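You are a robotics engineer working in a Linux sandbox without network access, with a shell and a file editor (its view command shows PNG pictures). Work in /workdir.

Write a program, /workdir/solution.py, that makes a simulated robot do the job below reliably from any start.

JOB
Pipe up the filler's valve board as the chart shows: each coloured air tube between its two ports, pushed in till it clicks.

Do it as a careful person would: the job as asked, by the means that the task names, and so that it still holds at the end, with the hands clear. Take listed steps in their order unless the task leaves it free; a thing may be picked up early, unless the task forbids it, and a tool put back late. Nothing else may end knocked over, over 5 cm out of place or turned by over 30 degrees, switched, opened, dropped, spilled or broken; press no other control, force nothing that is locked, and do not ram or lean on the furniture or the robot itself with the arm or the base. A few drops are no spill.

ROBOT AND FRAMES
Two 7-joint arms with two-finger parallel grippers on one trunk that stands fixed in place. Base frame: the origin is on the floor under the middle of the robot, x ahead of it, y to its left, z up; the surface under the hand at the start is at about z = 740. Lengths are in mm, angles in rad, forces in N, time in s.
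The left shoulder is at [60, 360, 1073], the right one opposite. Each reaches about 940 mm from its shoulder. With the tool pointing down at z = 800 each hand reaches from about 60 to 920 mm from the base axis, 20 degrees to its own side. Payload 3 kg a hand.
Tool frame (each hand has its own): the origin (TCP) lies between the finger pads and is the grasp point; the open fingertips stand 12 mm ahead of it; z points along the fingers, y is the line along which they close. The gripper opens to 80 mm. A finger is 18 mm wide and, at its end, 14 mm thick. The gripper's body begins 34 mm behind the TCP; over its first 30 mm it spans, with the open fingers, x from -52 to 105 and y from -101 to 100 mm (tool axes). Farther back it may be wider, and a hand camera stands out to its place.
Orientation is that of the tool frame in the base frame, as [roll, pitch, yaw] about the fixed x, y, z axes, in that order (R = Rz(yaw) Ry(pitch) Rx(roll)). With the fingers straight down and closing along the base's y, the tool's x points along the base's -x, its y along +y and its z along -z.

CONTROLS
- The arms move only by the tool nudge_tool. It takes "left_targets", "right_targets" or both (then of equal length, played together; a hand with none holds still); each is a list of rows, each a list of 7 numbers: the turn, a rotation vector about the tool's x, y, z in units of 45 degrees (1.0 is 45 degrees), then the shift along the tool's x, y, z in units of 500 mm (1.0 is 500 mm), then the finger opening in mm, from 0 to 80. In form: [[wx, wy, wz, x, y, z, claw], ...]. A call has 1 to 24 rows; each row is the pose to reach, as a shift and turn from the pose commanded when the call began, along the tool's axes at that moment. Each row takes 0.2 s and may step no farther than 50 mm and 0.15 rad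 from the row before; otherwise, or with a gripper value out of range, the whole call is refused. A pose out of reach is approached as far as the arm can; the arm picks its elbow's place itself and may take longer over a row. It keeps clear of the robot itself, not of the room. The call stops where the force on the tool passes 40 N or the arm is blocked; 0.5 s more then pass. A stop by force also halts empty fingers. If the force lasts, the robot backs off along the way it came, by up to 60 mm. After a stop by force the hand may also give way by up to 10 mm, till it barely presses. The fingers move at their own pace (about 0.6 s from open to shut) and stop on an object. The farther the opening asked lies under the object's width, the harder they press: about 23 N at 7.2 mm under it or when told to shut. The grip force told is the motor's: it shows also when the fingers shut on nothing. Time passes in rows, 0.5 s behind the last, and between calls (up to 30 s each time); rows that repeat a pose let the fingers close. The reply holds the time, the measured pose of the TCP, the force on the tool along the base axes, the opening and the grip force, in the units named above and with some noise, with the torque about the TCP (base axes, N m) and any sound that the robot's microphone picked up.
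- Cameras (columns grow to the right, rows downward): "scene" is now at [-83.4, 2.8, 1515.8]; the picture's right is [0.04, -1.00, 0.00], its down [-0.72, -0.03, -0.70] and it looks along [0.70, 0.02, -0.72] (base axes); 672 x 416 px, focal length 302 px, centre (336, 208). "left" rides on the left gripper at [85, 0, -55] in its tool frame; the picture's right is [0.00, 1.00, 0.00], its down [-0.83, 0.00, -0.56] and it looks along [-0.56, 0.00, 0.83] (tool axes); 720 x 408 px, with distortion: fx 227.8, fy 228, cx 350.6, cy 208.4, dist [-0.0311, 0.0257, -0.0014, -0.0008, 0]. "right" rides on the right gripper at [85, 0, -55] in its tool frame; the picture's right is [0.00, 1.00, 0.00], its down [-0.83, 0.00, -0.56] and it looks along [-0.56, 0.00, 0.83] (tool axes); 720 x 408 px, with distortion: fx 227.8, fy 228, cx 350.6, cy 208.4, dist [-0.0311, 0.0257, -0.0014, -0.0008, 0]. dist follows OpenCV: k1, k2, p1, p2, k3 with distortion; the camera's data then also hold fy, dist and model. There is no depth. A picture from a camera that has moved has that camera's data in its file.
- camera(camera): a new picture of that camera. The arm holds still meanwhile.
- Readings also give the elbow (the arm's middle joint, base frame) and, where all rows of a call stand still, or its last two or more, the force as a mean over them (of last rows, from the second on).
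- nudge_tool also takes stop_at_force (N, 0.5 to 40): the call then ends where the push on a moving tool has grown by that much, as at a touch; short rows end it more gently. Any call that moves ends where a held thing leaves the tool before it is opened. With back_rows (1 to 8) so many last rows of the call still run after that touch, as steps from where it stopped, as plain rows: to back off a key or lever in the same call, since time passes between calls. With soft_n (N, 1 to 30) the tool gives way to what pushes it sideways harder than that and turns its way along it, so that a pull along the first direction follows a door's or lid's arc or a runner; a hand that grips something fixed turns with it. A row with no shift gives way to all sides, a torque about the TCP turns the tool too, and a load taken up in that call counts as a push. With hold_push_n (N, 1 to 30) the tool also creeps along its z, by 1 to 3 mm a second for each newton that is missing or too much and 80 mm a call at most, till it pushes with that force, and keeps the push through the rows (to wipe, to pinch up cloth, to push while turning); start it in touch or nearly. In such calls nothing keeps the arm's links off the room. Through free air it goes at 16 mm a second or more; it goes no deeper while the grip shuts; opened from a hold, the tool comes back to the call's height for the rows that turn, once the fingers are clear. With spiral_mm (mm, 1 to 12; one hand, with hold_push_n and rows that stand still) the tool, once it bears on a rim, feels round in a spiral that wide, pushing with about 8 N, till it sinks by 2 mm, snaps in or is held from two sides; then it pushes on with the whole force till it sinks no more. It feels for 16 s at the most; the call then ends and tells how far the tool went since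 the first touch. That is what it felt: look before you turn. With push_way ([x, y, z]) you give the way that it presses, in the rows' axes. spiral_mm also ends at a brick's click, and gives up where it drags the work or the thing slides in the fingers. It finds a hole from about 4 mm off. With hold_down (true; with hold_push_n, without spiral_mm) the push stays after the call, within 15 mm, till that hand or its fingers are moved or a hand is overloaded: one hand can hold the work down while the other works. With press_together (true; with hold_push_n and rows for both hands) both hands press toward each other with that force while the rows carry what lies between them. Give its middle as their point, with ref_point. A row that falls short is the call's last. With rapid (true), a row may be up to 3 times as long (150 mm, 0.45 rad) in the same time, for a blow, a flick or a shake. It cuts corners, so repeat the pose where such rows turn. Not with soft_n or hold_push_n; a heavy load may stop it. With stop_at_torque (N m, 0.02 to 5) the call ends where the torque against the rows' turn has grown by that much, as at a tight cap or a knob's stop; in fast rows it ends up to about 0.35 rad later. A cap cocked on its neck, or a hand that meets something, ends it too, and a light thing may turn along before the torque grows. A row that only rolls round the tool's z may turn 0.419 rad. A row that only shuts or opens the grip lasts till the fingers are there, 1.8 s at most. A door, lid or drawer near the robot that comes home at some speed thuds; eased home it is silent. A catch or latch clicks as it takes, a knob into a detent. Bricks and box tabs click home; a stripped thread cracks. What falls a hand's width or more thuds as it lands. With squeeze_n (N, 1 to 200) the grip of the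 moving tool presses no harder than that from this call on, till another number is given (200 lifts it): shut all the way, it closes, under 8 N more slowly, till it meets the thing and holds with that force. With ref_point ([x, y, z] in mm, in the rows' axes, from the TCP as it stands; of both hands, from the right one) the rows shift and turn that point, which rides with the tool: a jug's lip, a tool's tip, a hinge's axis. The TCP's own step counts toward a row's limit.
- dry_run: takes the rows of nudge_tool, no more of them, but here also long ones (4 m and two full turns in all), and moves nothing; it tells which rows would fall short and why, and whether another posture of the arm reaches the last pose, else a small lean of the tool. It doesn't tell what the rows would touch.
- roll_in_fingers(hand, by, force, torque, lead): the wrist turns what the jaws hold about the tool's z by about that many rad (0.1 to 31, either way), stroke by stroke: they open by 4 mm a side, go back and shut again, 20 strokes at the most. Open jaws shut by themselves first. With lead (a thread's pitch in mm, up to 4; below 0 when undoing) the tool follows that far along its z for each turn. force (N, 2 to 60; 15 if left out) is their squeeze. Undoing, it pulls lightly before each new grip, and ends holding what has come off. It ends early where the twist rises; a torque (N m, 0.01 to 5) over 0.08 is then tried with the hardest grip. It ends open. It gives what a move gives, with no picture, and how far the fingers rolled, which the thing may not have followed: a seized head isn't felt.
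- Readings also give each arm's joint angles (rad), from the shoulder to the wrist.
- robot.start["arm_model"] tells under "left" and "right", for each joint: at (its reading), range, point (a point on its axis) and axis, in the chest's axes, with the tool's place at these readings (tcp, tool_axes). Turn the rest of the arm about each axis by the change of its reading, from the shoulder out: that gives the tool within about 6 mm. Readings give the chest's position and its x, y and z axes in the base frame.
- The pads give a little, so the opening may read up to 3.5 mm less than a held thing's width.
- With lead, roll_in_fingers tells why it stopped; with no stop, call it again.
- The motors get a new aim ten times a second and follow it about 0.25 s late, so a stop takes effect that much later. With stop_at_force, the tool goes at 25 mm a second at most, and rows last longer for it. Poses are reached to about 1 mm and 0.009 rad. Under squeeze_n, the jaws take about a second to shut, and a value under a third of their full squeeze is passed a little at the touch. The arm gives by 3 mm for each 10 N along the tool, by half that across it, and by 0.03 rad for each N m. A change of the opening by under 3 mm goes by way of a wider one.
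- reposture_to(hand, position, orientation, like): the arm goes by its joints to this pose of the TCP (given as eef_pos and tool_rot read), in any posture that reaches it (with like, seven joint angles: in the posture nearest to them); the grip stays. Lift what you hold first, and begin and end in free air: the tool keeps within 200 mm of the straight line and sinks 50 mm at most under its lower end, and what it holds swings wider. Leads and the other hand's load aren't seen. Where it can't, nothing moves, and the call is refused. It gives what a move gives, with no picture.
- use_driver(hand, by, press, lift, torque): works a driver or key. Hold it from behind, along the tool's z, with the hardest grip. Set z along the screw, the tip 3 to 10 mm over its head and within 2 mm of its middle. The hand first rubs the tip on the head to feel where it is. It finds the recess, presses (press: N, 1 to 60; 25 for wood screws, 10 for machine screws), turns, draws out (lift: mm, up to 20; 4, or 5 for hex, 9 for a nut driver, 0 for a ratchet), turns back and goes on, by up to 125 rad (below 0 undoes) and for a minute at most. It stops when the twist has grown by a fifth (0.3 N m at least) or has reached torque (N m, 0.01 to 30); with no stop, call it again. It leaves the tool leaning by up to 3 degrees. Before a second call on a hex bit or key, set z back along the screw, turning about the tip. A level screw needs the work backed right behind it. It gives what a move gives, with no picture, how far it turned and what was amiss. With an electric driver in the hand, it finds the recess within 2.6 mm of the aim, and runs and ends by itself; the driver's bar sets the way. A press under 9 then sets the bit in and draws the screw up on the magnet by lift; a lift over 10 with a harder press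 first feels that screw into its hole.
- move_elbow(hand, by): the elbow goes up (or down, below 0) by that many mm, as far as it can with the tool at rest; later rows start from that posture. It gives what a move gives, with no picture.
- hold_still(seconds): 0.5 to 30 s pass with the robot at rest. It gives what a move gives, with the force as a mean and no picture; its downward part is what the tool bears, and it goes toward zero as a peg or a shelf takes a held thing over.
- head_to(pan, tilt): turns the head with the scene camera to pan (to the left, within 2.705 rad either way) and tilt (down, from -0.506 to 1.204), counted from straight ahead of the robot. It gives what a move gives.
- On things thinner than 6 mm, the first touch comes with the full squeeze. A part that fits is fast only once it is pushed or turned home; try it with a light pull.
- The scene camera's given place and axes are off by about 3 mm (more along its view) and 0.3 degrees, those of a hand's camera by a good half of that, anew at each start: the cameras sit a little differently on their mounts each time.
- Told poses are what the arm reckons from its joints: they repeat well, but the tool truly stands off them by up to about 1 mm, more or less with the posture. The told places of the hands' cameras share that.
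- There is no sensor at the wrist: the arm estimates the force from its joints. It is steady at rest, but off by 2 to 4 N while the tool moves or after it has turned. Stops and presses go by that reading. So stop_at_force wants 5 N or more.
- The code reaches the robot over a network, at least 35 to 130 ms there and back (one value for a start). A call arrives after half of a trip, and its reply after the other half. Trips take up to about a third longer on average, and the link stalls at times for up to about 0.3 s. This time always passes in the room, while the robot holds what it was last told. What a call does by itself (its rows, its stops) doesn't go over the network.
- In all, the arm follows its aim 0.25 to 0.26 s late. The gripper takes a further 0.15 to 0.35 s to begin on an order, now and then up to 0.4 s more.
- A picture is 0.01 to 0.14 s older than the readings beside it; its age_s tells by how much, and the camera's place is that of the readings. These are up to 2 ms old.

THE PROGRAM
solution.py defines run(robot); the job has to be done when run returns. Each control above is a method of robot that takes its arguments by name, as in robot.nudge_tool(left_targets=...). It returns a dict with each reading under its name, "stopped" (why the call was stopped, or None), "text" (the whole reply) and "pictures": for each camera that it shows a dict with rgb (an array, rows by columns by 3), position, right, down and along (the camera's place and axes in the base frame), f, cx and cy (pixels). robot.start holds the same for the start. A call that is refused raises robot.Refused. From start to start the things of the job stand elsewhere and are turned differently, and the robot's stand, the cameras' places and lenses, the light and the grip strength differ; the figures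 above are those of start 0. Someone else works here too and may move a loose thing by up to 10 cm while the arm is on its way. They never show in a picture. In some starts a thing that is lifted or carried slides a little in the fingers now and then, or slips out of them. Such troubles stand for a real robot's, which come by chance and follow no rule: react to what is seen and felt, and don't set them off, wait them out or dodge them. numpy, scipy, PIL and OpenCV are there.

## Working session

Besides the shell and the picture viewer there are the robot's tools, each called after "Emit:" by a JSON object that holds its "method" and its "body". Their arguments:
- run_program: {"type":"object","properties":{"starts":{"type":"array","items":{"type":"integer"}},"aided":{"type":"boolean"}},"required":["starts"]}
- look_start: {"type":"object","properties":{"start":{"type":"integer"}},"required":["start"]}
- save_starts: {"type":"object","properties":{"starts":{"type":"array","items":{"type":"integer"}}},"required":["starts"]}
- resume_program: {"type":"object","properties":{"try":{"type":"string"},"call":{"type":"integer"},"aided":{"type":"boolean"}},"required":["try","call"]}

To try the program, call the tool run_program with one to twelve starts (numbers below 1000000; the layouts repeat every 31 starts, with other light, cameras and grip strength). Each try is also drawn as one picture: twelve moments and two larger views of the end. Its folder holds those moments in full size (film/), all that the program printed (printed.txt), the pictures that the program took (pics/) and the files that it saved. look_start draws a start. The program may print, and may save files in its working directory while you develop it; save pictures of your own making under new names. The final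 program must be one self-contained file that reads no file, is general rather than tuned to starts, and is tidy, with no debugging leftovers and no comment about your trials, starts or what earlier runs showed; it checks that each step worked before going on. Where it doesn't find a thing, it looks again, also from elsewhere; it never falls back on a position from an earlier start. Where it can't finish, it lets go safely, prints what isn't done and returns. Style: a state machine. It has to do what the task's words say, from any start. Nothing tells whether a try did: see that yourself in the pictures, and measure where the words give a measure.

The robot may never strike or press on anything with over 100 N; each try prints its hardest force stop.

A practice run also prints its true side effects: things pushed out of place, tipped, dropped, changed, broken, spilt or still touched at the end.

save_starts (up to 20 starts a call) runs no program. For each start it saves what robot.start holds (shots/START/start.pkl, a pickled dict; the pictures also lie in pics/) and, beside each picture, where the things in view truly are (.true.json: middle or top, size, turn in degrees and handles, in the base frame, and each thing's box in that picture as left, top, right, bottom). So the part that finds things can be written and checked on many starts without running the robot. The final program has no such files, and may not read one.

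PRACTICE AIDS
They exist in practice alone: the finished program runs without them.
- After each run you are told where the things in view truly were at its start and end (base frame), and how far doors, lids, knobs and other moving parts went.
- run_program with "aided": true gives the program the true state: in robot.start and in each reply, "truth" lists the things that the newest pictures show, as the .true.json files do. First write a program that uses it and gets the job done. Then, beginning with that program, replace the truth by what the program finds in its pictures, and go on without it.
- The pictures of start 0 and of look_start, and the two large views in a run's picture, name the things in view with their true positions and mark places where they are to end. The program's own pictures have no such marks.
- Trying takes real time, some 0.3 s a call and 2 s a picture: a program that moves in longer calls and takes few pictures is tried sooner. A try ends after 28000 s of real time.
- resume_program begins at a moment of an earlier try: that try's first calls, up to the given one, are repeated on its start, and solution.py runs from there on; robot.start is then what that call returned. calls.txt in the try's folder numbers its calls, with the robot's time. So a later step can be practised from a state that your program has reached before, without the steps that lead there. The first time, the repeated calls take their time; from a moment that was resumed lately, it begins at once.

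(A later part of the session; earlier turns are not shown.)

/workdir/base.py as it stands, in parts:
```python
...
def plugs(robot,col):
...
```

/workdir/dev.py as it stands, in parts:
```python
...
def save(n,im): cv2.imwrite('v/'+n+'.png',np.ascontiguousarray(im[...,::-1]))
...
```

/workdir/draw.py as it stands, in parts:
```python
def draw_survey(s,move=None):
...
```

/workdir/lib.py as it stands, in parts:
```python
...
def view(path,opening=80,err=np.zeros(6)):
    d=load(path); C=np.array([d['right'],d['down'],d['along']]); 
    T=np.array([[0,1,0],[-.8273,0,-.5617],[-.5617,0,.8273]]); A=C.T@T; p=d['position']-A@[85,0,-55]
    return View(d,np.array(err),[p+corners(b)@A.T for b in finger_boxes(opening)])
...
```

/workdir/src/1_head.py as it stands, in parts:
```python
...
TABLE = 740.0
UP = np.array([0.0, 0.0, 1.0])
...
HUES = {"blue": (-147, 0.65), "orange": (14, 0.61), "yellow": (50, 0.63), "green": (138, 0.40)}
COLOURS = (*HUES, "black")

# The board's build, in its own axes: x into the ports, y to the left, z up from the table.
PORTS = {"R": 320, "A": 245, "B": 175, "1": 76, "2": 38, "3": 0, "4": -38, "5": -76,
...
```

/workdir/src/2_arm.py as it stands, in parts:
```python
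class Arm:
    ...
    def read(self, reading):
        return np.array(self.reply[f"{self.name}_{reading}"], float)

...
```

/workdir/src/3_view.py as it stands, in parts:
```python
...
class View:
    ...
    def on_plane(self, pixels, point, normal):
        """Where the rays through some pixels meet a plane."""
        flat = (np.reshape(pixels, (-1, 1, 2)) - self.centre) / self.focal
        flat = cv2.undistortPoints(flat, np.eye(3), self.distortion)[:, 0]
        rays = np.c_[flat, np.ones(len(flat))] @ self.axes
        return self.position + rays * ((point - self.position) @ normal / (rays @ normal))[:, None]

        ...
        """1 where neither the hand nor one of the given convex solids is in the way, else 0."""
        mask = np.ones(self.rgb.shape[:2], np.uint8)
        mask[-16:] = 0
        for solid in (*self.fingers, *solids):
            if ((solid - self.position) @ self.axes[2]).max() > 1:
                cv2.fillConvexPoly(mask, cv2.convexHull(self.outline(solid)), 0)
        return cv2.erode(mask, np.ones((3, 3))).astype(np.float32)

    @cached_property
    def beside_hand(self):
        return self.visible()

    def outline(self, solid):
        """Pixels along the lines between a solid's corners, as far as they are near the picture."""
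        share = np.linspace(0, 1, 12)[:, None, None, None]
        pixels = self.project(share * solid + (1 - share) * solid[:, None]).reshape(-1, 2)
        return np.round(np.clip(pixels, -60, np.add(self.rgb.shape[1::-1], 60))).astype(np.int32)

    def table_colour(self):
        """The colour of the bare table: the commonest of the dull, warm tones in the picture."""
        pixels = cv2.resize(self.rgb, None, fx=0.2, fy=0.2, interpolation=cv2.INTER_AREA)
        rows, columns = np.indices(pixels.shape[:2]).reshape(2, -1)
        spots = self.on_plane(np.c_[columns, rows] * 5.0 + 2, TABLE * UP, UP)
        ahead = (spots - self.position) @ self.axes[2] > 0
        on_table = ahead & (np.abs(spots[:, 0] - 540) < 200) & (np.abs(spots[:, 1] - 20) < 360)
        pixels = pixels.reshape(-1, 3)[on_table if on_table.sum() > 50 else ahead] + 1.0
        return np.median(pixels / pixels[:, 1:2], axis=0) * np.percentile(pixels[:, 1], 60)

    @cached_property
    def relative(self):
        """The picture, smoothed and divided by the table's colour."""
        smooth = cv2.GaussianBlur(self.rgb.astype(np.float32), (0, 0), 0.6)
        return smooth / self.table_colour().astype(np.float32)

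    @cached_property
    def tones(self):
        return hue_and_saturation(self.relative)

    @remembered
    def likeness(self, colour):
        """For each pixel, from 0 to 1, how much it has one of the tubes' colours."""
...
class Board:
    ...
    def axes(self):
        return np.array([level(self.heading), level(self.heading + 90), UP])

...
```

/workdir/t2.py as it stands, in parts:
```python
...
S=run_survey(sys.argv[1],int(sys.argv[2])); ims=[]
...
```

```bash
cd /workdir && cat src/5_plan.py
```

```text
@dataclass
class Move:
    """What a hand is to do next with a tube: where it comes down, and where it goes from there."""
    state: str
    arm: Arm
    colour: str
    pose: Pose
    opening: float
    port: str = None
    goal: Pose = None


class Planner:
    """Chooses the next move from a survey."""

    PINCH_OPENING = 18
    RAKE_DEPTH = 130

    def __init__(self, arms, chart, survey, tried):
        self.arms, self.chart, self.survey, self.tried = arms, chart, survey, tried
        self.board = survey.board

    def moves(self, clicked, patient):
        """Yields the moves to consider, the most pressing first; None stands for an impossible one."""
        survey = self.survey
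        for port in survey.in_ports:
            if port not in clicked:
                yield self.regrip(port)
        by_depth = sorted(COLOURS, key=survey.reach_from_board)
        begun = [colour for colour in by_depth if len(survey.ends_in(colour)) == 1]
        loose = [colour for colour in by_depth if not survey.ends_in(colour)]
        for colour in begun:
            yield self.pick(colour)
            yield self.shift(colour)
        trapped = [colour for colour in loose if self.is_trapped(colour)]
        yield from self.draw_out(trapped)
        if trapped and patient:
            return
        for colour in loose:
            move = self.pick(colour)
            if move:
                covered = [other for other in loose if other not in (colour, *trapped)
                           and self.is_trapped(other, once_fitted=colour)]
                yield from map(self.shift, covered) if covered else [move]
            elif survey.reach_from_board(colour) < 200:
                yield self.shift(colour)
        for colour in sorted(loose, key=self.shifts):
            yield self.shift(colour) if self.shifts(colour) < 2 else self.pick(colour)
        yield from self.draw_out([colour for colour in begun + loose if not self.pick(colour)])
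        for colour in loose:
            yield self.pick(colour) or self.shift(colour)

    def draw_out(self, colours):
        """Rakes one of these tubes away from the board, after clearing other tubes from its way."""
        strokes = [stroke for colour in colours for stroke in self.strokes(colour)]
        for _, move, in_way in sorted(strokes, key=lambda stroke: stroke[0]):
            for arm in sorted(self.arms, key=lambda arm: self.stretch(arm, move.pose.position)):
                if self.reaches(arm, move.pose) and self.reaches(arm, move.goal):
                    for other in sorted(in_way, key=self.survey.reach_from_board, reverse=True):
                        if not self.shifts(other):
                            yield self.shift(other, near=move.goal.position)
                    yield replace(move, arm=arm)

    def shifts(self, colour):
        """How often this tube was shifted before."""
        return sum(move.colour == colour and move.state == "shift" for move in self.tried)

    def repeats(self, colour, pose):
        """How often a hand came down for this tube about here before."""
        return sum(move.colour == colour and np.linalg.norm(pose.position - move.pose.position) < 15
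                   for move in self.tried)

    def stretch(self, arm, position):
        return np.linalg.norm((position - arm.chest - arm.model["point"][0])[:2])

    def reaches(self, arm, pose):
        """Whether an arm can work at a pose, with its wrist clear of the things beside the strip."""
        joints = arm.posture(pose)
        if joints is None or arm.posture(pose.at_height(TRAVEL_HEIGHT)) is None:
            return False
        _, y, z = self.board.to_local(arm.forward(joints)[3])
        return z > 175 or y > self.survey.right_edge + 110

    def windings(self, arm, heading):
        """The ways in which an arm's wrist might be wound to a heading."""
        middle = 105 * arm.side
        nearest = wrapped(heading, middle)
        return [h for h in (nearest, nearest - 360, nearest + 360) if abs(h - middle) < 195]

    def seat_pose(self, port):
        return grip_pose(self.board.seat(port), self.board.heading)

    def closing_arm(self, colour, port):
        """The arm that bends a tube into a plain bow when its last end goes into this port."""
        return self.arms[self.chart[colour].index(port)]

    def other_port(self, colour, port):
        return next(other for other in self.chart[colour] if other != port)

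    def is_trapped(self, colour, once_fitted=None):
        """Whether the board and the fitted tubes leave a hand no room to take this tube."""
        survey = self.survey
        heights = survey.lasting_heights
        if once_fitted:
            left, right = (PORTS[port] for port in self.chart[once_fitted])
            covered = ((survey.x > -TUBE_LENGTHS[once_fitted] / 2)
                       & (survey.y > right - 25) & (survey.y < left + 25))
            heights = np.maximum(heights, 30 * np.uint8(covered))
        pinches = sum(survey.has_room(pinch_pose(point, heading + turn), self.PINCH_OPENING, heights)
                      for point, heading in survey.tube_points(colour) for turn in (0, 180))
        return pinches < 4 and not any(survey.has_room(grip_pose(plug.centre, plug.heading), 32, heights)
                                       for plug in survey.plugs[colour])

    def grip_opening(self, colour, pose, spare=0):
        """An opening with which the fingers come down round this plug and nothing else."""
        for width in (32, 28, 24, 21):
            if (width - spare > 20 and self.survey.has_room(pose, width + spare)
                    and self.survey.alone_between(colour, pose, width + spare)):
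                return width
        return None

    def regrip(self, port):
        """Takes hold of a plug that sits in its port."""
        plug = self.survey.in_ports[port]
        short = np.clip((self.board.seat(port) - plug.centre) @ self.board.axes[0], 1, 7)
        pose = self.seat_pose(port).shifted(-short * self.board.axes[0])
        arm = min(self.arms, key=lambda arm: self.stretch(arm, pose.position))
        if self.repeats(plug.colour, pose) >= 3:
            return None
        return Move("regrip", arm, plug.colour, pose, 24, port)

    def pick(self, colour):
        """Takes a lying plug to a port."""
        ends_in, options = self.survey.ends_in(colour), []
        for plug, port, arm in product(self.survey.plugs[colour], self.chart[colour], self.arms):
            other = self.other_port(colour, port)
            visits = [(arm, self.seat_pose(port))]
            if not ends_in:
                headings = self.windings(arm, plug.heading)
                visits.append((self.closing_arm(colour, other), self.seat_pose(other)))
            elif ends_in == [other] and arm is self.closing_arm(colour, port):
                chord = wrapped(heading_of(plug.centre - self.board.port(other)), 180 * arm.side)
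                headings = [wrapped(plug.heading, chord)]
            else:
                continue
            for heading in headings:
                pose = grip_pose(plug.centre, heading)
                opening, repeats = self.grip_opening(colour, pose, spare=3), self.repeats(colour, pose)
                if opening and repeats < 2 and all(self.reaches(*at) for at in [*visits, (arm, pose)]):
                    cost = (max(self.stretch(hand, at.position) for hand, at in visits)
                            + 0.5 * abs(heading - 105 * arm.side) - 8 * opening + 200 * repeats)
                    options.append((cost, Move("pick_up", arm, colour, pose, opening, port)))
        return min(options, key=lambda option: option[0], default=(0, None))[1]

    def landing(self, colour, port, shares=(0.92, 0.8), avoid=()):
        """A free spot for the loose plug of a tube whose other end is in this port."""
        side = self.closing_arm(colour, self.other_port(colour, port)).side
        clearance, options = self.survey.clearance(colour), []
        for share, angle in product(shares, np.arange(-35, 56, 2.5)):
            way = level(self.board.heading + 180 - side * angle)
            spot = self.board.seat(port) + share * TUBE_LENGTHS[colour] * way
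            spot[2] = TABLE + SLEEVE_RADIUS
            room = self.survey.lookup(clearance, spot + np.outer([-15, 0, 15], way)).min()
            x, y, _ = self.board.to_local(spot)
            beside = min(y - self.survey.right_edge, self.survey.left_edge - y)
            score = (min(room, 60) - 0.2 * abs(angle - 15) + 80 * share
                     - max(0, 130 - beside) - max(0, -400 - x)
                     - sum(max(0, 70 - np.linalg.norm(spot - plug.centre)) for plug in avoid))
            options.append((score, spot))
        return max(options, key=lambda option: option[0])[1]

    def free_spot(self, colour, point):
        """A roomy spot far from the board to which this point of a tube can be swung."""
        survey = self.survey
        middle = survey.y[survey.masks[colour] > 0].mean()
        abreast = np.clip(0.8 * middle + 0.2 * self.board.to_local(point)[1], -110, 230)
        score = (np.minimum(survey.clearance(colour), 80)
                 - 0.3 * np.hypot(survey.x + 340, survey.y - abreast) - np.maximum(-390 - survey.x, 0))
        return survey.to_base(np.unravel_index(score.argmax(), score.shape), SLEEVE_RADIUS)

    def shift(self, colour, near=None):
        """Pinches a tube, near a plug if it can, and lays that part down in the open."""
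        survey = self.survey
        ends_in, plugs = survey.ends_in(colour), survey.plugs[colour]
        options = []
        for (point, heading), arm, turn in product(survey.tube_points(colour), self.arms, (0, 180)):
            if any(np.linalg.norm(point - self.board.seat(port)) < 150 for port in ends_in):
                continue
            to_plug = min((np.linalg.norm(plug.centre - point) for plug in plugs), default=100)
            pose = pinch_pose(point, self.windings(arm, heading + turn)[0])
            if (survey.has_room(pose, self.PINCH_OPENING + 2)
                    and survey.alone_between(colour, pose, self.PINCH_OPENING + 2)):
                cost = (abs(to_plug - 50) + 0.3 * abs(pose.heading - 105 * arm.side)
                        + 0.3 * self.stretch(arm, point) + 150 * self.repeats(colour, pose)
                        + (0 if near is None else 0.7 * np.linalg.norm(point - near))
                        + (0 if survey.has_room(pose, self.PINCH_OPENING + 14) else 30))
                options.append((cost, to_plug, Move("shift", arm, colour, pose, self.PINCH_OPENING)))
        for _, to_plug, move in sorted(options, key=lambda option: option[0]):
            if not self.reaches(move.arm, move.pose):
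                continue
            if ends_in:
                spot = self.landing(colour, ends_in[0], (0.85, 0.75, 0.65), avoid=plugs)
                spot -= to_plug * unit(spot - self.board.seat(ends_in[0]))
            else:
                spot = self.free_spot(colour, move.pose.position)
            move.goal = pinch_pose(spot, move.pose.heading)
            if self.reaches(move.arm, move.goal):
                return move
        return None

    def strokes(self, colour):
        """Yields ways to rake a tube with the shut fingers: cost, move and the tubes in the way."""
        survey = self.survey
        for point, along in survey.tube_points(colour):
            to_plug = min((plug.centre - point for plug in survey.plugs[colour]),
                          key=np.linalg.norm, default=60 * level(along))
            if np.linalg.norm(to_plug) < 40:
                continue
            wanted = max(self.RAKE_DEPTH + self.board.to_local(point)[0], 45)
            for turn, behind, tilt in product((0, 25, -25, 60, -60), (13, 9, 6, 20, 30), (25, 38)):
                heading = self.board.heading + turn
                pose = fingertip_pose(point + behind * level(heading), heading, tilt)
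                askew = abs(wrapped(2 * (along - heading - 90))) / 2
                if askew > 50 or not survey.has_room(pose, 0):
                    continue
                length = behind + wanted / max(np.cos(np.radians(turn)), 0.8)
                goal = self.stroke_end(pose, length)
                if goal:
                    in_way = self.tubes_in_lane(point + behind * level(heading), heading, length, to_plug)
                    in_way.discard(colour)
                    cost = (abs(np.linalg.norm(to_plug) - 55) + abs(turn) + 3 * abs(behind - 13) + tilt
                            + 0.5 * askew + 100 * self.repeats(colour, pose)
                            + sum(100 + 150 * (survey.reach_from_board(other) < 110) for other in in_way))
                    yield cost, Move("rake", None, colour, pose, 0, goal=goal), in_way
                    break

    def stroke_end(self, start, length):
        """Where a stroke ends; None if the board, a fitted tube or the strip's edge is in its way."""
        survey = self.survey
        edge, back = start.position + start.axes @ FINGERTIP_EDGE, -level(start.heading)
        sweep = np.array([a * back + b * start.axes[:, 1] for a in range(0, 24, 2) for b in (-16, 0, 16)])
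        for gone in np.linspace(10, length, 8):
            spot = edge + gone * back
            pose = fingertip_pose(spot, start.heading, max(start.tilt - gone / 10, 15))
            if (survey.lookup(survey.fitted_tubes, spot + sweep).any() or self.board.to_local(spot)[0] < -420
                    or not survey.has_room(pose, 0, survey.fixed_heights)):
                return None
        return pose

    def tubes_in_lane(self, start, heading, length, to_plug):
        """The tubes that a stroke would meet, or that would leave no room for the fingers after it."""
        across = np.arange(-30, min(np.linalg.norm(to_plug), 70) + 15, 3)[:, None] * unit(to_plug)
        lane = start + across[:, None] - np.arange(0, length + 42, 3)[:, None] * level(heading)
        return {colour for colour in COLOURS if len(self.survey.ends_in(colour)) < 2
                and self.survey.lookup(self.survey.masks[colour], lane).any()}
```

```bash
cd /workdir && cat src/6_job.py
```

```text
class Job:
    """The state machine. Each state is a method that returns the next one, or None at the end."""

    MOST_MOVES = 60
    MOST_TROUBLES = 30

    def __init__(self, robot):
        self.robot = robot
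        self.arms = [Arm(robot, "left"), Arm(robot, "right")]
        self.board = self.chart = self.survey = self.planner = self.move = None
        self.clicked = set()
        self.tried = []
        self.vain_looks = 0
        self.troubles = 0

    def run(self):
        state = self.locate_board
        while state:
            try:
                state = state()
            except (Trouble, self.robot.Refused) as trouble:
                print(f"{state.__name__}: {trouble}")
                self.troubles += 1
                state = self.recover
        self.report()

    def use(self, arm):
        """Makes this the working arm and gets the other one out of its way."""
        for other in self.arms:
            if other is not arm:
                self.arm = other
                other.park()
        self.arm = arm
        return arm

    def locate_board(self):
        for index, x, y in ((0, 590, 0), (1, 590, -80), (0, 520, 150), (1, 500, -200), (0, 650, 60)):
            arm = self.use(self.arms[index])
            arm.rise()
            arm.travel(Pose(np.array([x, y, TABLE + 200]), 180.0 * arm.side, -12.0))
            self.board = find_board(arm.look())
            if self.board:
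                return self.measure_ports
        print("The valve board was not found.")
        return self.finish

    def measure_ports(self):
        """Looks at the ports from near by, with each camera upright and upside down."""
        sightings = []
        for arm, (outer, inner) in zip(self.arms, ((230, 70), (-150, -20))):
            self.use(arm)
            shift = 12 * self.troubles
            for x, z, heading, tilt, lanes in ((-80, 110, 180, -15, (outer, inner)),
                                               (-115, 90, 0, 27, (inner, outer))):
                poses = [self.board.pose(x - shift, y, z + shift, heading * arm.side, tilt) for y in lanes]
                poses = [pose for pose in poses if arm.posture(pose) is not None]
                arm.rise()
                for pose in poses[:1]:
                    arm.travel(replace(pose.at_height(TRAVEL_HEIGHT), tilt=tilt / 2))
                for pose in poses:
                    arm.travel(pose, slack=20)
                    view = arm.look()
                    near = [name for name, y in PORTS.items()
                            if abs(y - self.board.to_local(pose.position)[1]) < 150]
                    rings = [(name, find_ring(view, self.board, name)) for name in near]
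                    sightings += [(arm.name, view.picture, *ring) for ring in rings if ring[1] is not None]
        if min(sum(sighting[0] == arm.name for sighting in sightings) for arm in self.arms) < 5:
            raise Trouble("too few ports showed")
        self.board, errors = fit_board(self.board, sightings)
        for arm in self.arms:
            arm.mount_error = errors[arm.name]
        return self.study_chart

    def study_chart(self):
        for index, x, y, z in ((1, -110, 40, 200), (0, -90, 80, 180), (1, -160, 20, 230), (0, -130, 60, 250)):
            arm = self.use(self.arms[index])
            arm.rise()
            arm.travel(self.board.pose(x, y, z, 180 * arm.side, -35))
            self.chart = read_chart(arm.look(), self.board)
            if self.chart:
                return self.survey_table
        print("The chart could not be read.")
        return self.finish

    def survey_table(self):
        """Looks the table over with both hands; after a look in vain, from other places."""
        dx, dy, dz = ((0, 0, 0), (35, -45, -20), (-25, 40, 20))[self.vain_looks % 3]
        views = []
        for arm in sorted(self.arms, key=lambda arm: arm is not self.arm):
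            rows = (-98, -340) if not views else (-340, -98)
            self.arm = arm
            arm.rise()
            if arm.opening < 80:
                arm.grip(80)
            for x in rows:
                arm.travel(self.board.pose(x + dx, 50 + (170 + dy) * arm.side, 200 + dz, 180 * arm.side, 12))
                views.append(arm.look())
        self.take_in(views)
        self.clicked &= set(self.survey.in_ports)
        return self.choose

    def take_in(self, views):
        self.survey = Survey(self.board, self.chart, views)
        self.planner = Planner(self.arms, self.chart, self.survey, self.tried)

    def choose(self):
        if len(self.clicked) == len(PORTS) or len(self.tried) >= self.MOST_MOVES:
            return self.finish
        self.move = next(filter(None, self.planner.moves(self.clicked, self.vain_looks < 2)), None)
        if self.move is None:
            self.vain_looks += 1
            return self.survey_table if self.vain_looks < 4 else self.finish
        self.vain_looks = 0
        self.tried.append(self.move)
        self.use(self.move.arm)
        return getattr(self, self.move.state)

    def hover(self, pose, height):
        """Brings the working hand over a pose."""
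        arm = self.arm
        arm.rise()
        arm.travel(pose.at_height(TRAVEL_HEIGHT))
        arm.travel(pose.shifted(height * UP), slack=5)

    def come_down(self, pose):
        """Lowers the hand onto a pose, feeling its way over the last part."""
        arm = self.arm
        arm.glide(pose.at_height(arm.pose.position[2]))
        arm.glide(pose.shifted(25 * UP), step=20)
        arm.try_glide(pose, step=5, rest=1, stop_at_force=9)
        if np.linalg.norm(arm.read("eef_pos") - pose.position) > 3:
            raise Trouble("something is under the hand")

    def rake(self):
        arm, move = self.arm, self.move
        arm.grip(0)
        self.hover(move.pose, 70)
        self.come_down(move.pose)
        arm.try_glide(move.goal, step=8, stop_at_force=10)
        arm.glide(arm.pose.shifted(8 * level(arm.pose.heading) + 4 * UP))
        return self.survey_table

    def shift(self):
        arm, move = self.arm, self.move
        arm.grip(move.opening)
        self.hover(move.pose, 70)
        self.come_down(move.pose)
        if arm.grip(0) < 1.5:
            raise Trouble(f"the fingers missed the {move.colour} tube")
        arm.glide(move.pose.shifted(60 * UP), step=15)
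        gentle = {"stop_at_force": 10} if self.survey.ends_in(move.colour) else {}
        arm.glide(move.goal.shifted(60 * UP), step=15, **gentle)
        return self.put_down

    def pick_up(self):
        """Looks at the plug from just above, takes it and checks the grip."""
        arm, move = self.arm, self.move
        pose = move.pose
        self.hover(pose, 70)
        self.take_in([*self.survey.views, arm.look()])
        poses = [grip_pose(plug.centre, wrapped(plug.heading, pose.heading))
                 for plug in self.survey.plugs[move.colour]]
        pose = min(poses, key=lambda near: np.linalg.norm(near.position - pose.position), default=None)
        if (pose is None or np.linalg.norm(pose.position - move.pose.position) > 15
                or abs(pose.heading - move.pose.heading) > 25):
            raise Trouble(f"the {move.colour} plug is not where it was")
        opening = self.planner.grip_opening(move.colour, pose)
        if opening is None:
            self.tried.append(move)
            return self.choose
        arm.grip(opening)
        self.come_down(pose)
        if not 12 < arm.grip(0) < 15.5:
            raise Trouble(f"the fingers did not shut on the {move.colour} plug alone")
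        arm.glide(pose.shifted(45 * UP), step=12)
        self.check_grip()
        return self.bend_round if self.survey.ends_in(move.colour) else self.lay_out

    def held_plug(self):
        """Measures how the plug sits in the fingers."""
        arm, colour = self.arm, self.move.colour
        pose = arm.pose
        centre = arm.read("eef_pos") + GRIP_BEHIND * level(pose.heading) - GRIP_ABOVE * UP
        self.check_grip()
        plug = fit_plug(arm.look(), Plug(colour, centre, pose.heading), (8, 1, 0), 0.03)
        if plug.score < (0.12 if colour == "black" else 0.35):
            raise Trouble(f"the {colour} plug does not show in the fingers")
        return plug

    def check_grip(self):
        if self.arm.read("grip_width") < 10:
            raise Trouble(f"the {self.move.colour} plug slipped out")

    def carry(self, goal):
        self.arm.travel(goal, slack=25)
        self.check_grip()

    def approach_pose(self):
        return self.planner.seat_pose(self.move.port).shifted(-50 * self.board.axes[0] + 40 * UP)

    def lay_out(self):
        """Lifts the tube clear of the others and lays it from a free spot to the port."""
        arm, move = self.arm, self.move
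        length = TUBE_LENGTHS[move.colour]
        spot = self.planner.landing(move.colour, move.port)
        approach = self.approach_pose()
        heading = heading_of(approach.position - spot)
        top = Pose(spot + 70 * level(heading) + (length + 30) * UP, heading, GRIP_TILT)
        if arm.posture(top) is None:
            top.heading = self.board.heading + 20 * arm.side
        arm.rise()
        self.carry(replace(arm.pose.toward(top, 0.7).at_height(top.position[2] - 20),
                           heading=(3 * arm.pose.heading + 105 * arm.side) / 4, tilt=0.0))
        self.carry(top)
        self.carry(top.shifted(25 * level(heading) - 70 * UP))
        self.carry(approach)
        return self.aim

    def bend_round(self):
        """Brings the second plug round in a bow, on the side away from the first."""
        arm, move = self.arm, self.move
        first = PORTS[self.planner.other_port(move.colour, move.port)]
        aside = max(110, 0.8 * abs(PORTS[move.port] - first))
        bow = self.board.pose(-0.56 * TUBE_LENGTHS[move.colour], first + arm.side * aside, 100,
                              90 * arm.side, GRIP_TILT)
        if arm.side * (arm.pose.heading - bow.heading) > 0:
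            self.carry(bow)
        self.carry(self.approach_pose().shifted(-25 * self.board.axes[0] - 10 * arm.side * self.board.axes[1]))
        arm.glide(self.approach_pose())
        return self.aim

    def aim(self):
        """Sets the stem, as it sits in the fingers, just before its port."""
        arm, seat = self.arm, self.board.seat(self.move.port)
        inward = self.board.axes[0]
        plug = self.held_plug()
        offset = arm.measured_axes().T @ (plug.centre - arm.read("eef_pos"))
        pose = Pose(seat, self.board.heading, GRIP_TILT)
        ahead = pose.axes @ offset @ inward
        if not -0.5 < ahead < 10:
            raise Trouble(f"the {plug.colour} plug has slid in the fingers")
        pose = pose.shifted(-pose.axes @ offset)
        arm.glide(pose.shifted(-24 * inward), step=15)
        arm.glide(pose.shifted(-12 * inward), step=6, rest=1)
        self.move.goal = pose
        return self.push_home

    def regrip(self):
        arm, move = self.arm, self.move
        arm.grip(move.opening)
        self.hover(move.pose, 50)
        self.come_down(move.pose)
        arm.grip(0)
        self.check_grip()
        move.goal = self.planner.seat_pose(move.port)
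        return self.push_home

    def push_home(self):
        """Pushes till the click, then tries the plug with a light pull."""
        arm, move, inward = self.arm, self.move, self.board.axes[0]
        for force in (18, 26):
            arm.try_glide(arm.pose, rest=2, hold_push_n=force, spiral_mm=5,
                          push_way=(arm.axes.T @ inward).tolist())
            heard = "snap" in arm.reply["text"] or "click" in arm.reply["text"]
            if heard or (move.goal.position - arm.pose.position) @ inward > 6:
                break
        pushed = arm.pose
        arm.glide(pushed.shifted(-6 * inward), step=2, rest=2)
        given = (pushed.position - arm.read("eef_pos")) @ inward
        if heard and given < 4:
            self.clicked.add(move.port)
        elif given > 5:
            arm.glide(pushed.shifted(-25 * inward), step=5)
            raise Trouble(f"the {move.colour} plug did not go into port {move.port}")
        arm.glide(pushed.shifted(-given * inward))
        arm.grip(24)
        arm.glide(arm.pose.shifted(30 * UP - 3 * inward), step=10)
        return self.survey_table

    def put_down(self):
        """Lowers what the hand holds onto the table, away from the board, and lets go."""
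        arm = self.arm
        x, y, z = self.board.to_local(arm.pose.position)
        y = np.clip(y, self.survey.right_edge + 125, self.survey.left_edge - 125)
        over = replace(arm.pose, position=self.board.to_base([min(x, -200), y, max(z, 75)]))
        arm.try_glide(arm.pose.at_height(over.position[2]), step=15)
        arm.try_glide(over, step=20)
        arm.try_glide(arm.pose.at_height(TABLE + 70))
        arm.try_glide(arm.pose.at_height(TABLE + 17), step=5, stop_at_force=8)
        arm.grip(30)
        arm.try_glide(arm.pose.shifted(40 * UP), step=10)
        return self.survey_table

    def recover(self):
        """Lets go safely, lifts the hand and begins anew with a look."""
        arm = self.arm
        try:
            if arm.opening == 0 and arm.read("grip_width") > 1.5 and arm.pose.position[2] > TABLE + 25:
                self.put_down()
            elif arm.opening == 0 and arm.read("grip_width") > 1.5:
                arm.grip(arm.read("grip_width") + 10)
            arm.rise()
        except (Trouble, self.robot.Refused) as trouble:
            print(f"recover: {trouble}")
        if self.troubles > (self.MOST_TROUBLES if self.chart else 4):
            return self.finish
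        return self.survey_table if self.chart else self.locate_board

    def finish(self):
        for arm in sorted(self.arms, key=lambda arm: arm is not self.arm):
            try:
                arm.park()
            except (Trouble, self.robot.Refused) as trouble:
                print(f"finish: {trouble}")

    def report(self):
        if not self.chart:
            print("Not done: no tube is fitted.")
            return
        missing = [f"{colour} into port {port}" for colour, ports in self.chart.items()
                   for port in ports if port not in self.clicked]
        print("Not done: " + ", ".join(missing) if missing else "All ten plugs clicked home.")


def run(robot):
    Job(robot).run()
```

```bash
cd /workdir && cat build.sh lib.py dev.py hook.py draw.py t2.py rep.py land.py sv.py; ls runs; df -h . | tail -1; nproc; free -m
```

```text
#!/bin/sh
cd /workdir
if [ "$1" = final ]; then cat src/*.py > solution.py; else cat src/*.py draw.py hook.py > solution.py; fi
python3 -m py_compile solution.py
import glob,pickle,types,json,sys,os
from dev import *
exec(''.join(open(f).read() for f in sorted(glob.glob('/workdir/src/*.py'))))
def fake(i=0):
    return types.SimpleNamespace(start=pickle.load(open(f'/workdir/shots/{i}/start.pkl','rb')))
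def view(path,opening=80,err=np.zeros(6)):
    d=load(path); C=np.array([d['right'],d['down'],d['along']]); 
    T=np.array([[0,1,0],[-.8273,0,-.5617],[-.5617,0,.8273]]); A=C.T@T; p=d['position']-A@[85,0,-55]
    return View(d,np.array(err),[p+corners(b)@A.T for b in finger_boxes(opening)])
PAL={'blue':(0,90,255),'orange':(255,70,0),'yellow':(230,200,0),'green':(0,170,0),'black':(0,0,0)}
def paint(maps):
    o=np.full(next(iter(maps.values())).shape+(3,),255.)
    for c,m in maps.items(): o=o*(1-m[...,None])+m[...,None]*np.array(PAL[c])
    return o.astype(np.uint8)
exec(open('/workdir/draw.py').read())
def true_plugs(s):
    out={}
    for f in glob.glob(f'/workdir/shots/{s}/pics/*.true.json'):
        for t in json.load(open(f))['things']:
            if t['name'].endswith(' plug'): out[tuple(t['centre'])]=t
    return list(out.values())
def crop_plug(v,p,img=None,size=110):
    c=v.project(p.centre); r=max(12,38*v.focal[0]/((p.centre-v.position)@v.axes[2])); k=size/2/r
    M=np.array([[k,0,size/2-k*c[0]],[0,k,size/2-k*c[1]]])
    a=cv2.warpAffine(v.rgb,M,(size,size),flags=cv2.INTER_CUBIC)
    b=cv2.warpAffine(np.dstack([np.uint8(255-255*v.likeness(p.colour))]*3),M,(size,size),flags=cv2.INTER_LINEAR)
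    ax=level(p.heading)[None]
    pts,w=sleeve_probes(v,p.centre[None],ax)
    for q,ww in zip(v.project(pts)[0],w):
        cv2.circle(b,tuple(np.round(M@[*q,1]).astype(int).tolist()),0,(0,255,0) if ww>0 else (255,0,0))
    return a,b
def tile(ims,cols):
    ims=list(ims)
    while len(ims)%cols: ims.append(ims[0]*0)
    return np.vstack([np.hstack(ims[i:i+cols]) for i in range(0,len(ims),cols)])
CHART={'blue':['R','1'],'orange':['A','3'],'yellow':['B','2'],'green':['4','D'],'black':['5','C']}
BOARDS=pickle.load(open('/workdir/boards.pkl','rb'))
def start_survey(i):
    b=BOARDS[i][0]; b=Board(np.array([b[0],b[1],740.]),0)
    return Survey(b,CHART,[view(f'/workdir/shots/{i}/pics/000_{h}') for h in('left','right')])
os.path.exists('/workdir/v/a.png') and os.remove('/workdir/v/a.png')

def run_survey(run,call,n=4):
    P=pics(run); d=os.path.dirname(os.path.dirname(next(iter(P.values())))); st=pickle.load(open(d+'/state.pkl','rb'))
    K=sorted(k for k in P if k<=call)[-n:]
    return Survey(Board(*st['board']),st['chart'],[view(P[k],err=st['err']['right' in P[k]]) for k in K])
import cv2, json, numpy as np, glob
np.set_printoptions(precision=2,suppress=True,linewidth=160)
def load(path):
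    path=path.replace('.png','')
    d=json.load(open(path+'.json')); d['rgb']=cv2.imread(path+'.png')[...,::-1].copy(); return d
class Cam:
    def __init__(s,d):
        if isinstance(d,str): d=load(d)
        s.rgb=d['rgb']; s.p=np.array(d['position'],float); s.R=np.array([d['right'],d['down'],d['along']],float)
        s.K=np.array([[d['f'],0,d['cx']],[0,d.get('fy',d['f']),d['cy']],[0,0,1.]]); s.dist=np.array(d.get('dist',[0]*5),float)
    def rays(s,uv):
        n=cv2.undistortPoints(np.array(uv,float).reshape(-1,1,2),s.K,s.dist).reshape(-1,2)
        r=np.c_[n,np.ones(len(n))]@s.R
        return r/np.linalg.norm(r,axis=1)[:,None]
    def plane(s,uv,ax,val):
        r=s.rays(uv); return s.p+r*((val-s.p[ax])/r[:,ax])[:,None]
    def proj(s,P):
        c=(np.array(P,float).reshape(-1,3)-s.p)@s.R.T
        return cv2.projectPoints(c,np.zeros(3),np.zeros(3),s.K,s.dist)[0].reshape(-1,2)
    def ortho(s,o,u,v,w,h):
        X,Y=np.meshgrid(np.arange(w),np.arange(h))
        P=np.array(o)+X[...,None]*np.array(u)+Y[...,None]*np.array(v)
        m=s.proj(P).reshape(h,w,2).astype(np.float32)
        return cv2.remap(s.rgb,m[...,0],m[...,1],cv2.INTER_CUBIC)
def tri(obs):
    A=0;b=0
    for c,uv in obs:
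        r=c.rays(uv)[0]; M=np.eye(3)-np.outer(r,r); A=A+M; b=b+M@c.p
    P=np.linalg.solve(A,b)
    return P,[np.round(c.proj(P)[0]-uv,1) for c,uv in obs]
def save(n,im): cv2.imwrite('v/'+n+'.png',np.ascontiguousarray(im[...,::-1]))
def grid(im,step,x0,dx,y0,dy):
    im=im.copy(); o=im.copy()
    for i,x in enumerate(range(0,im.shape[1],step)):
        cv2.line(o,(x,0),(x,im.shape[0]),(255,0,255),1); cv2.putText(im,str(x0+i*dx),(x,10),0,.35,(255,0,0))
    for i,y in enumerate(range(0,im.shape[0],step)):
        cv2.line(o,(0,y),(im.shape[1],y),(255,0,255),1); cv2.putText(im,str(y0+i*dy),(0,y),0,.35,(255,0,0))
    return cv2.addWeighted(im,.8,o,.2,0)
def pics(run):
    import os
    d=run if run.startswith('runs') else sorted(glob.glob('runs/'+run+'*'))[-1]
    F=sorted((f for f in glob.glob(d+'/pics/*.png') if '/000_' not in f),key=lambda f:int(os.path.basename(f).split('_')[0]))
    N=[int(l.split()[0]) for l in open(d+'/calls.txt') if l.strip().endswith('camera')]
    return dict(zip(N[::-1],F[::-1]))


# ---- development hook ----
import time as _time, pickle as _pickle
np.set_printoptions(precision=1,suppress=True,linewidth=200)
_L=open('log.txt','w'); _S={'n':0,'clock':0,'truth':[]}
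def _log(*a):
    a=[str(x).replace('array','') for x in a]
    print('[%d %.0f]'%(_S['n'],_S['clock']),*a,file=_L,flush=True)
class _Robot:
    def __init__(s,r): s._r=r; s.start=r.start; s.Refused=r.Refused
    def __getattr__(s,k):
        def f(**kw):
            _S['n']+=1
            try: r=getattr(s._r,k)(**kw)
            except s.Refused as e:
                _log('  REFUSED',k,str(e)[:150]); raise
            _S['clock']=r.get('clock',_S['clock'])
            if k=='camera': _S['truth']=r.get('truth') or []
            heard=[l for l in r.get('text','').split('\n') if 'heard' in l]
            if 'sank and bears' in str(r.get('stopped')) and heard==['heard: snap']: _log('   snap')
            elif r.get('stopped') or heard: _log('  ',k,'stopped:',str(r.get('stopped')).split(';')[0][11:95],heard,[(np.array(r[h+'_eef_pos']),np.array(r[h+'_contact_force'])) for h in('left','right') if h+'_targets' in kw])
            return r
        return f
def _true(p):
    T=_S['truth']; T=T.get('things',[]) if isinstance(T,dict) else T
    T=[t for t in T if t['name']==p.colour+' plug']
    if not T: return ''
    t=min(T,key=lambda t:np.linalg.norm(t['centre']-p.centre))
    return 'err %s tilt %s'%((p.centre-t['centre'])@np.array([level(p.heading),level(p.heading+90),UP]).T,t.get('tilt'))
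def _pp(p): return '%s h%.0f t%.0f'%(p.position.round(),p.heading,p.tilt) if p else ''
def _wrap(name):
    old=getattr(Job,name)
    def f(self,*a,**k):
        t=_time.process_time()
        try: r=old(self,*a,**k)
        except Exception as e:
            _log(name,'EXC',repr(e)[:200],_pp(self.arm.pose),'w',self.arm.read('grip_width')); raise
        if name=='held_plug':
            A=self.arm; o=(r.centre-A.read('eef_pos'))@np.array([level(r.heading),level(r.heading+90),UP]).T
            _log('  held',o,'s%.2f w%.1f'%(r.score,A.read('grip_width')),_true(r))
        elif name=='measure_ports': _log(name,self.board,[a.mount_error for a in self.arms])
        elif name=='study_chart': _log(name,self.chart and {k:''.join(v) for k,v in self.chart.items()})
        elif name=='lay_out': _log('   spot',_S['spot'].round())
        elif name=='choose':
            m=self.move if r.__name__ not in('finish','survey_table') else None; s=self.survey
            _log('in',''.join(s.in_ports),'clicked',len(self.clicked),'lying',''.join(str(len(s.plugs[c])) for c in COLOURS),'->',r.__name__,*((m.arm.name,m.colour,m.port,_pp(m.pose),m.opening,_pp(m.goal)) if m else ()),'cpu %.1f'%(_time.process_time()-t))
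            cv2.imwrite('s%04d.png'%_S['n'],draw_survey(s,m)[...,::-1])
            _pickle.dump(dict(board=(self.board.origin,self.board.heading),chart=self.chart,clicked=self.clicked,err=[a.mount_error for a in self.arms]),open('state.pkl','wb'))
        elif name in('finish','recover'): _log('  ',name,'done',len(self.clicked))
        return r
    f.__name__=name; setattr(Job,name,f)
for _n in [k for k,v in vars(Job).items() if callable(v) and k not in('run','__init__','possible_moves','use','hover','carry','check_grip','come_down')]: _wrap(_n)
_ol=Planner.landing
def _nl(self,*a,**k):
    r=_ol(self,*a,**k); _S['spot']=r; return r
Planner.landing=_nl
Job.MOST_TROUBLES=4; Job.MOST_MOVES=24
def run(robot):
    Job(_Robot(robot)).run()
def draw_survey(s,move=None):
    P={'blue':(0,90,255),'orange':(255,70,0),'yellow':(230,200,0),'green':(0,170,0),'black':(0,0,0)}
    o=np.full(s.SHAPE+(3,),255,np.uint8); o[s.source<0]=(255,225,255); o[s.fixed_heights>0]=(190,190,190)
    for c,m in s.masks.items(): o[m>0]=P[c]
    px=lambda p:tuple(int(round(v)) for v in (s.board.to_local(p)[:2]-s.CORNER)[::-1])
    for p in [q for l in s.plugs.values() for q in l]+list(s.in_ports.values()):
        cv2.circle(o,px(p.centre),18,P[p.colour],2); cv2.arrowedLine(o,px(p.centre),px(p.centre+45*level(p.heading)),(255,0,255),2)
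    if move:
        for q in move.pose.position+hand_points(move.opening)@move.pose.axes.T:
            if q[2]<move.pose.position[2]: cv2.circle(o,px(q),1,(255,0,0))
        if move.goal: cv2.arrowedLine(o,px(move.pose.position),px(move.goal.position),(255,0,0),2)
    return np.ascontiguousarray(o[::-1,::-1][50:,30:-100])
from lib import *
S=run_survey(sys.argv[1],int(sys.argv[2])); ims=[]
print(S.right_edge,S.left_edge)
for v in S.views:
    print(v.position,v.table_colour())
    rel=np.clip(v.relative*200,0,255).astype(np.uint8)
    ims.append(cv2.resize(np.hstack([v.rgb,rel,paint({c:v.likeness(c) for c in COLOURS})]),None,fx=.62,fy=.62,interpolation=cv2.INTER_AREA))
save('a',np.vstack(ims))
import sys,glob,re
for d in sorted(glob.glob('runs/'+sys.argv[1]+'*')):
    out=[];odd=[]
    for l in open(d+'/log.txt'):
        m=re.search(r'^\[(\d+).*-> (\w+) ?(\w+)? ?(\w+)? ?(\w+)?',l)
        if m: out.append(m[5]+m[3][0] if m[2]=='pick_up' else m[2][:2]+'-'+(m[4] or '')[:3]+'@'+m[1])
        elif re.search('EXC|REFUSED|stopped',l): odd.append('      '+l.strip()[:210])
    print(d[5:],' '.join(out),l.strip()); odd and print('\n'.join(odd))
import sys,glob,re,numpy as np
E=[]
for d in sorted(glob.glob('runs/'+sys.argv[1]+'*')):
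    spot=None
    for l in open(d+'/log.txt'):
        if 'spot' in l: spot=np.array(re.findall(r'-?\d+\.',l)[:2],float)
        elif '->' in l and spot is not None:
            if 'pick_up' in l: E.append(np.array(re.findall(r'-?\d+\.',l)[:2],float)-spot)
            else: print(d,l[:60])
            spot=None
print(np.int32(E).tolist())
import sys,glob,os
d=sorted(glob.glob('runs/'+sys.argv[1]))[-1]; lo,hi=map(int,sys.argv[2:4]) if len(sys.argv)>2 else (0,9999)
F=[os.path.basename(f) for f in sorted(glob.glob(d+'/s0*.png')) if lo<=int(f[-8:-4])<=hi]
os.system(f'python3 m.py {d} 4 0.36 '+' '.join(F))
003_start0
004_start0
005_start0
006_start11
006_start25
006_start30
006_start7
007_start0
008_start11
008_start13
009_start0
009_start15
009_start21
009_start24
009_start25
009_start29
009_start3
009_start30
009_start4
009_start5
009_start7
009_start9
/dev/vda        252G  2.0G   80G   3% /
2
               total        used        free      shared  buff/cache   available
Mem:            3987         334        3506          13         377        3652
Swap:              0           0           0
```

```bash
cd /workdir && cat > t7.py <<'E'
from lib import *
for i in range(31):
    o=[]
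    for h in('left','right'):
        v=view(f'shots/{i}/pics/000_{h}'); t=v.table_colour()
        o.append('%s clip %.2f'%(t.round(),(v.rgb.max(-1)>=253).mean()))
    print(i,*o)
E
python3 t7.py; ls shots | wc -l; python3 t2.py 009_start9 89
```

```text
0 [143. 135. 116.] clip 0.00 [176. 164. 144.] clip 0.01
1 [182. 156. 124.] clip 0.00 [164. 171. 153.] clip 0.00
2 [178. 167. 146.] clip 0.00 [167. 158. 140.] clip 0.00
3 [178. 166. 139.] clip 0.00 [168. 156. 130.] clip 0.00
4 [175. 157. 132.] clip 0.00 [195. 178. 152.] clip 0.00
5 [164. 147. 117.] clip 0.00 [177. 167. 136.] clip 0.00
6 [176. 162. 141.] clip 0.00 [170. 160. 143.] clip 0.00
7 [209. 194. 166.] clip 0.03 [189. 179. 153.] clip 0.00
8 [138. 125. 103.] clip 0.00 [180. 162. 135.] clip 0.00
9 [173. 155. 123.] clip 0.00 [261. 251. 206.] clip 0.36
10 [138. 127. 103.] clip 0.00 [167. 157. 130.] clip 0.00
11 [124. 113.  88.] clip 0.00 [164. 151. 124.] clip 0.00
12 [139. 119.  95.] clip 0.00 [182. 167. 139.] clip 0.00
13 [174. 167. 145.] clip 0.00 [153. 147. 126.] clip 0.00
14 [157. 154. 133.] clip 0.00 [169. 155. 130.] clip 0.00
15 [162. 157. 145.] clip 0.00 [180. 176. 160.] clip 0.00
16 [163. 153. 128.] clip 0.00 [172. 159. 134.] clip 0.00
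17 [145. 133. 110.] clip 0.00 [139. 121.  97.] clip 0.00
18 [152. 143. 118.] clip 0.00 [165. 155. 131.] clip 0.00
19 [155. 141. 116.] clip 0.00 [160. 146. 125.] clip 0.00
20 [146. 135. 112.] clip 0.00 [149. 152. 133.] clip 0.00
21 [156. 138. 112.] clip 0.00 [176. 158. 127.] clip 0.00
22 [187. 162. 133.] clip 0.00 [205. 182. 153.] clip 0.01
23 [176. 155. 124.] clip 0.00 [161. 148. 122.] clip 0.00
24 [168. 155. 135.] clip 0.00 [190. 176. 154.] clip 0.00
25 [174. 164. 137.] clip 0.00 [165. 148. 124.] clip 0.00
26 [185. 176. 154.] clip 0.00 [163. 146. 126.] clip 0.00
27 [151. 139. 118.] clip 0.00 [175. 163. 140.] clip 0.00
28 [159. 145. 119.] clip 0.00 [165. 152. 126.] clip 0.00
29 [152. 139. 120.] clip 0.00 [177. 168. 146.] clip 0.00
30 [176. 158. 124.] clip 0.00 [163. 150. 123.] clip 0.00
31
-316.0 494.0
[ 590.91 -164.04 1013.72] [257.64 236.   192.55]
[ 348.71 -164.65 1014.03] [257. 256. 215.]
[ 348.36  172.61 1009.83] [167.98 151.   119.86]
[ 590.76  173.7  1010.03] [146.23 131.   103.42]
```

View /workdir/v/a.png

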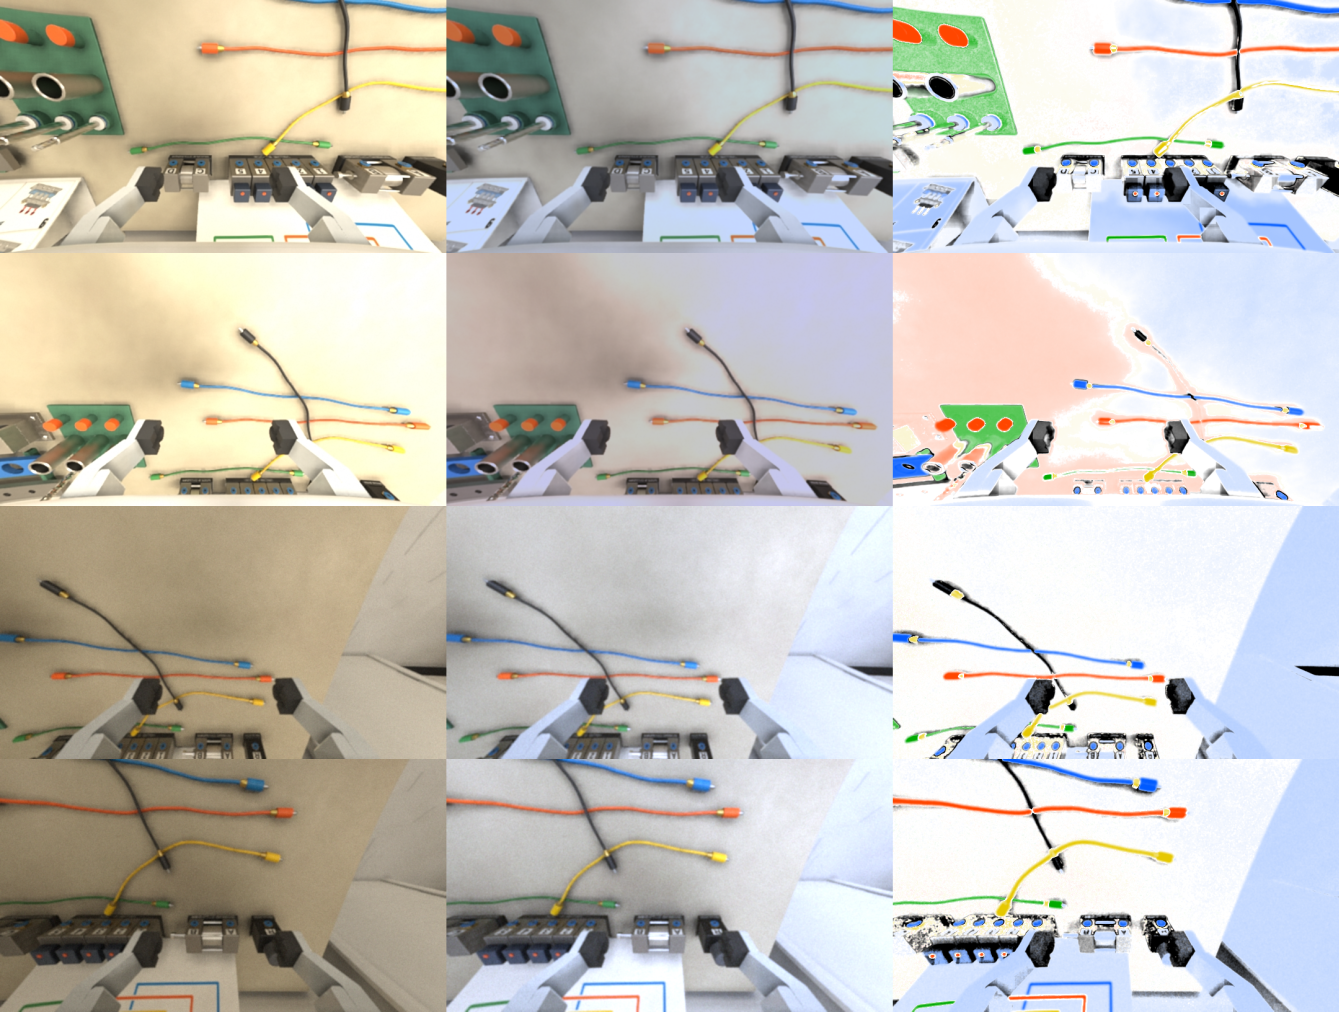

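```bash
cd /workdir && python3 - <<'E'
import re
p='src/3_view.py'; s=open(p).read()
old=s[s.index("    def table_colour(self):"):s.index("    @cached_property\n    def tones")]
new='''    def table_colour(self):
        """The colour of the bare table; its tint is taken from where it is not overexposed."""
        pixels = cv2.resize(self.rgb, None, fx=0.2, fy=0.2, interpolation=cv2.INTER_AREA)
        rows, columns = np.indices(pixels.shape[:2]).reshape(2, -1)
        spots = self.on_plane(np.c_[columns, rows] * 5.0 + 2, TABLE * UP, UP)
        ahead = (spots - self.position) @ self.axes[2] > 0
        on_table = ahead & (np.abs(spots[:, 0] - 540) < 200) & (np.abs(spots[:, 1] - 20) < 360)
        pixels = pixels.reshape(-1, 3)[on_table if on_table.sum() > 50 else ahead] + 1.0
        peaks = pixels.max(axis=1)
        sound = pixels[peaks <= max(WHITE - 5, np.percentile(peaks, 15))]
        return np.median(sound / sound[:, 2:], axis=0) * np.percentile(pixels[:, 2], 60)

    @cached_property
    def relative(self):
        """The picture, smoothed and divided by the table's colour, with overexposure made good."""
        relative = self.rgb / self.table_colour().astype(np.float32)
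        for channel in (1, 0):
            clipped = self.rgb[..., channel] >= WHITE
            relative[clipped, channel] = relative[clipped, channel:channel + 2].max(axis=1)
        return cv2.GaussianBlur(relative, (0, 0), 0.6)

'''
s=s.replace(old,new); open(p,'w').write(s)
p='src/1_head.py'; s=open(p).read()
s=s.replace('COLOURS = (*HUES, "black")\n','COLOURS = (*HUES, "black")\nWHITE = 249\n'); open(p,'w').write(s)
E
cat >> t2.py <<'E'
print({c:[(p.centre.round(),round(p.heading),round(p.score,2)) for p in S.plugs[c]] for c in COLOURS})
save('b',draw_survey(S))
E
python3 t2.py 009_start9 89
```

```text
-315.0 494.0
[ 590.91 -164.04 1013.72] [265.66 241.25 193.  ]
[ 348.71 -164.65 1014.03] [300.62 271.6  217.  ]
[ 348.36  172.61 1009.83] [168.2  151.18 120.  ]
[ 590.76  173.7  1010.03] [146.89 131.73 104.  ]
{'blue': [(array([524., 232., 748.]), 84, np.float64(0.81)), (array([ 463., -226.,  748.]), -98, np.float64(0.7))], 'orange': [(array([562., 284., 748.]), 90, np.float64(0.87)), (array([ 555., -178.,  748.]), -91, np.float64(0.77))], 'yellow': [(array([635., 274., 748.]), 77, np.float64(0.65)), (array([747., -54., 748.]), -40, np.float64(0.63))], 'green': [(array([ 751., -341.,  748.]), -80, np.float64(0.76)), (array([735.,  62., 748.]), 81, np.float64(0.73))], 'black': [(array([ 368., -112.,  748.]), -129, np.float64(0.78)), (array([648.,  76., 748.]), 13, np.float64(0.6))]}
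```

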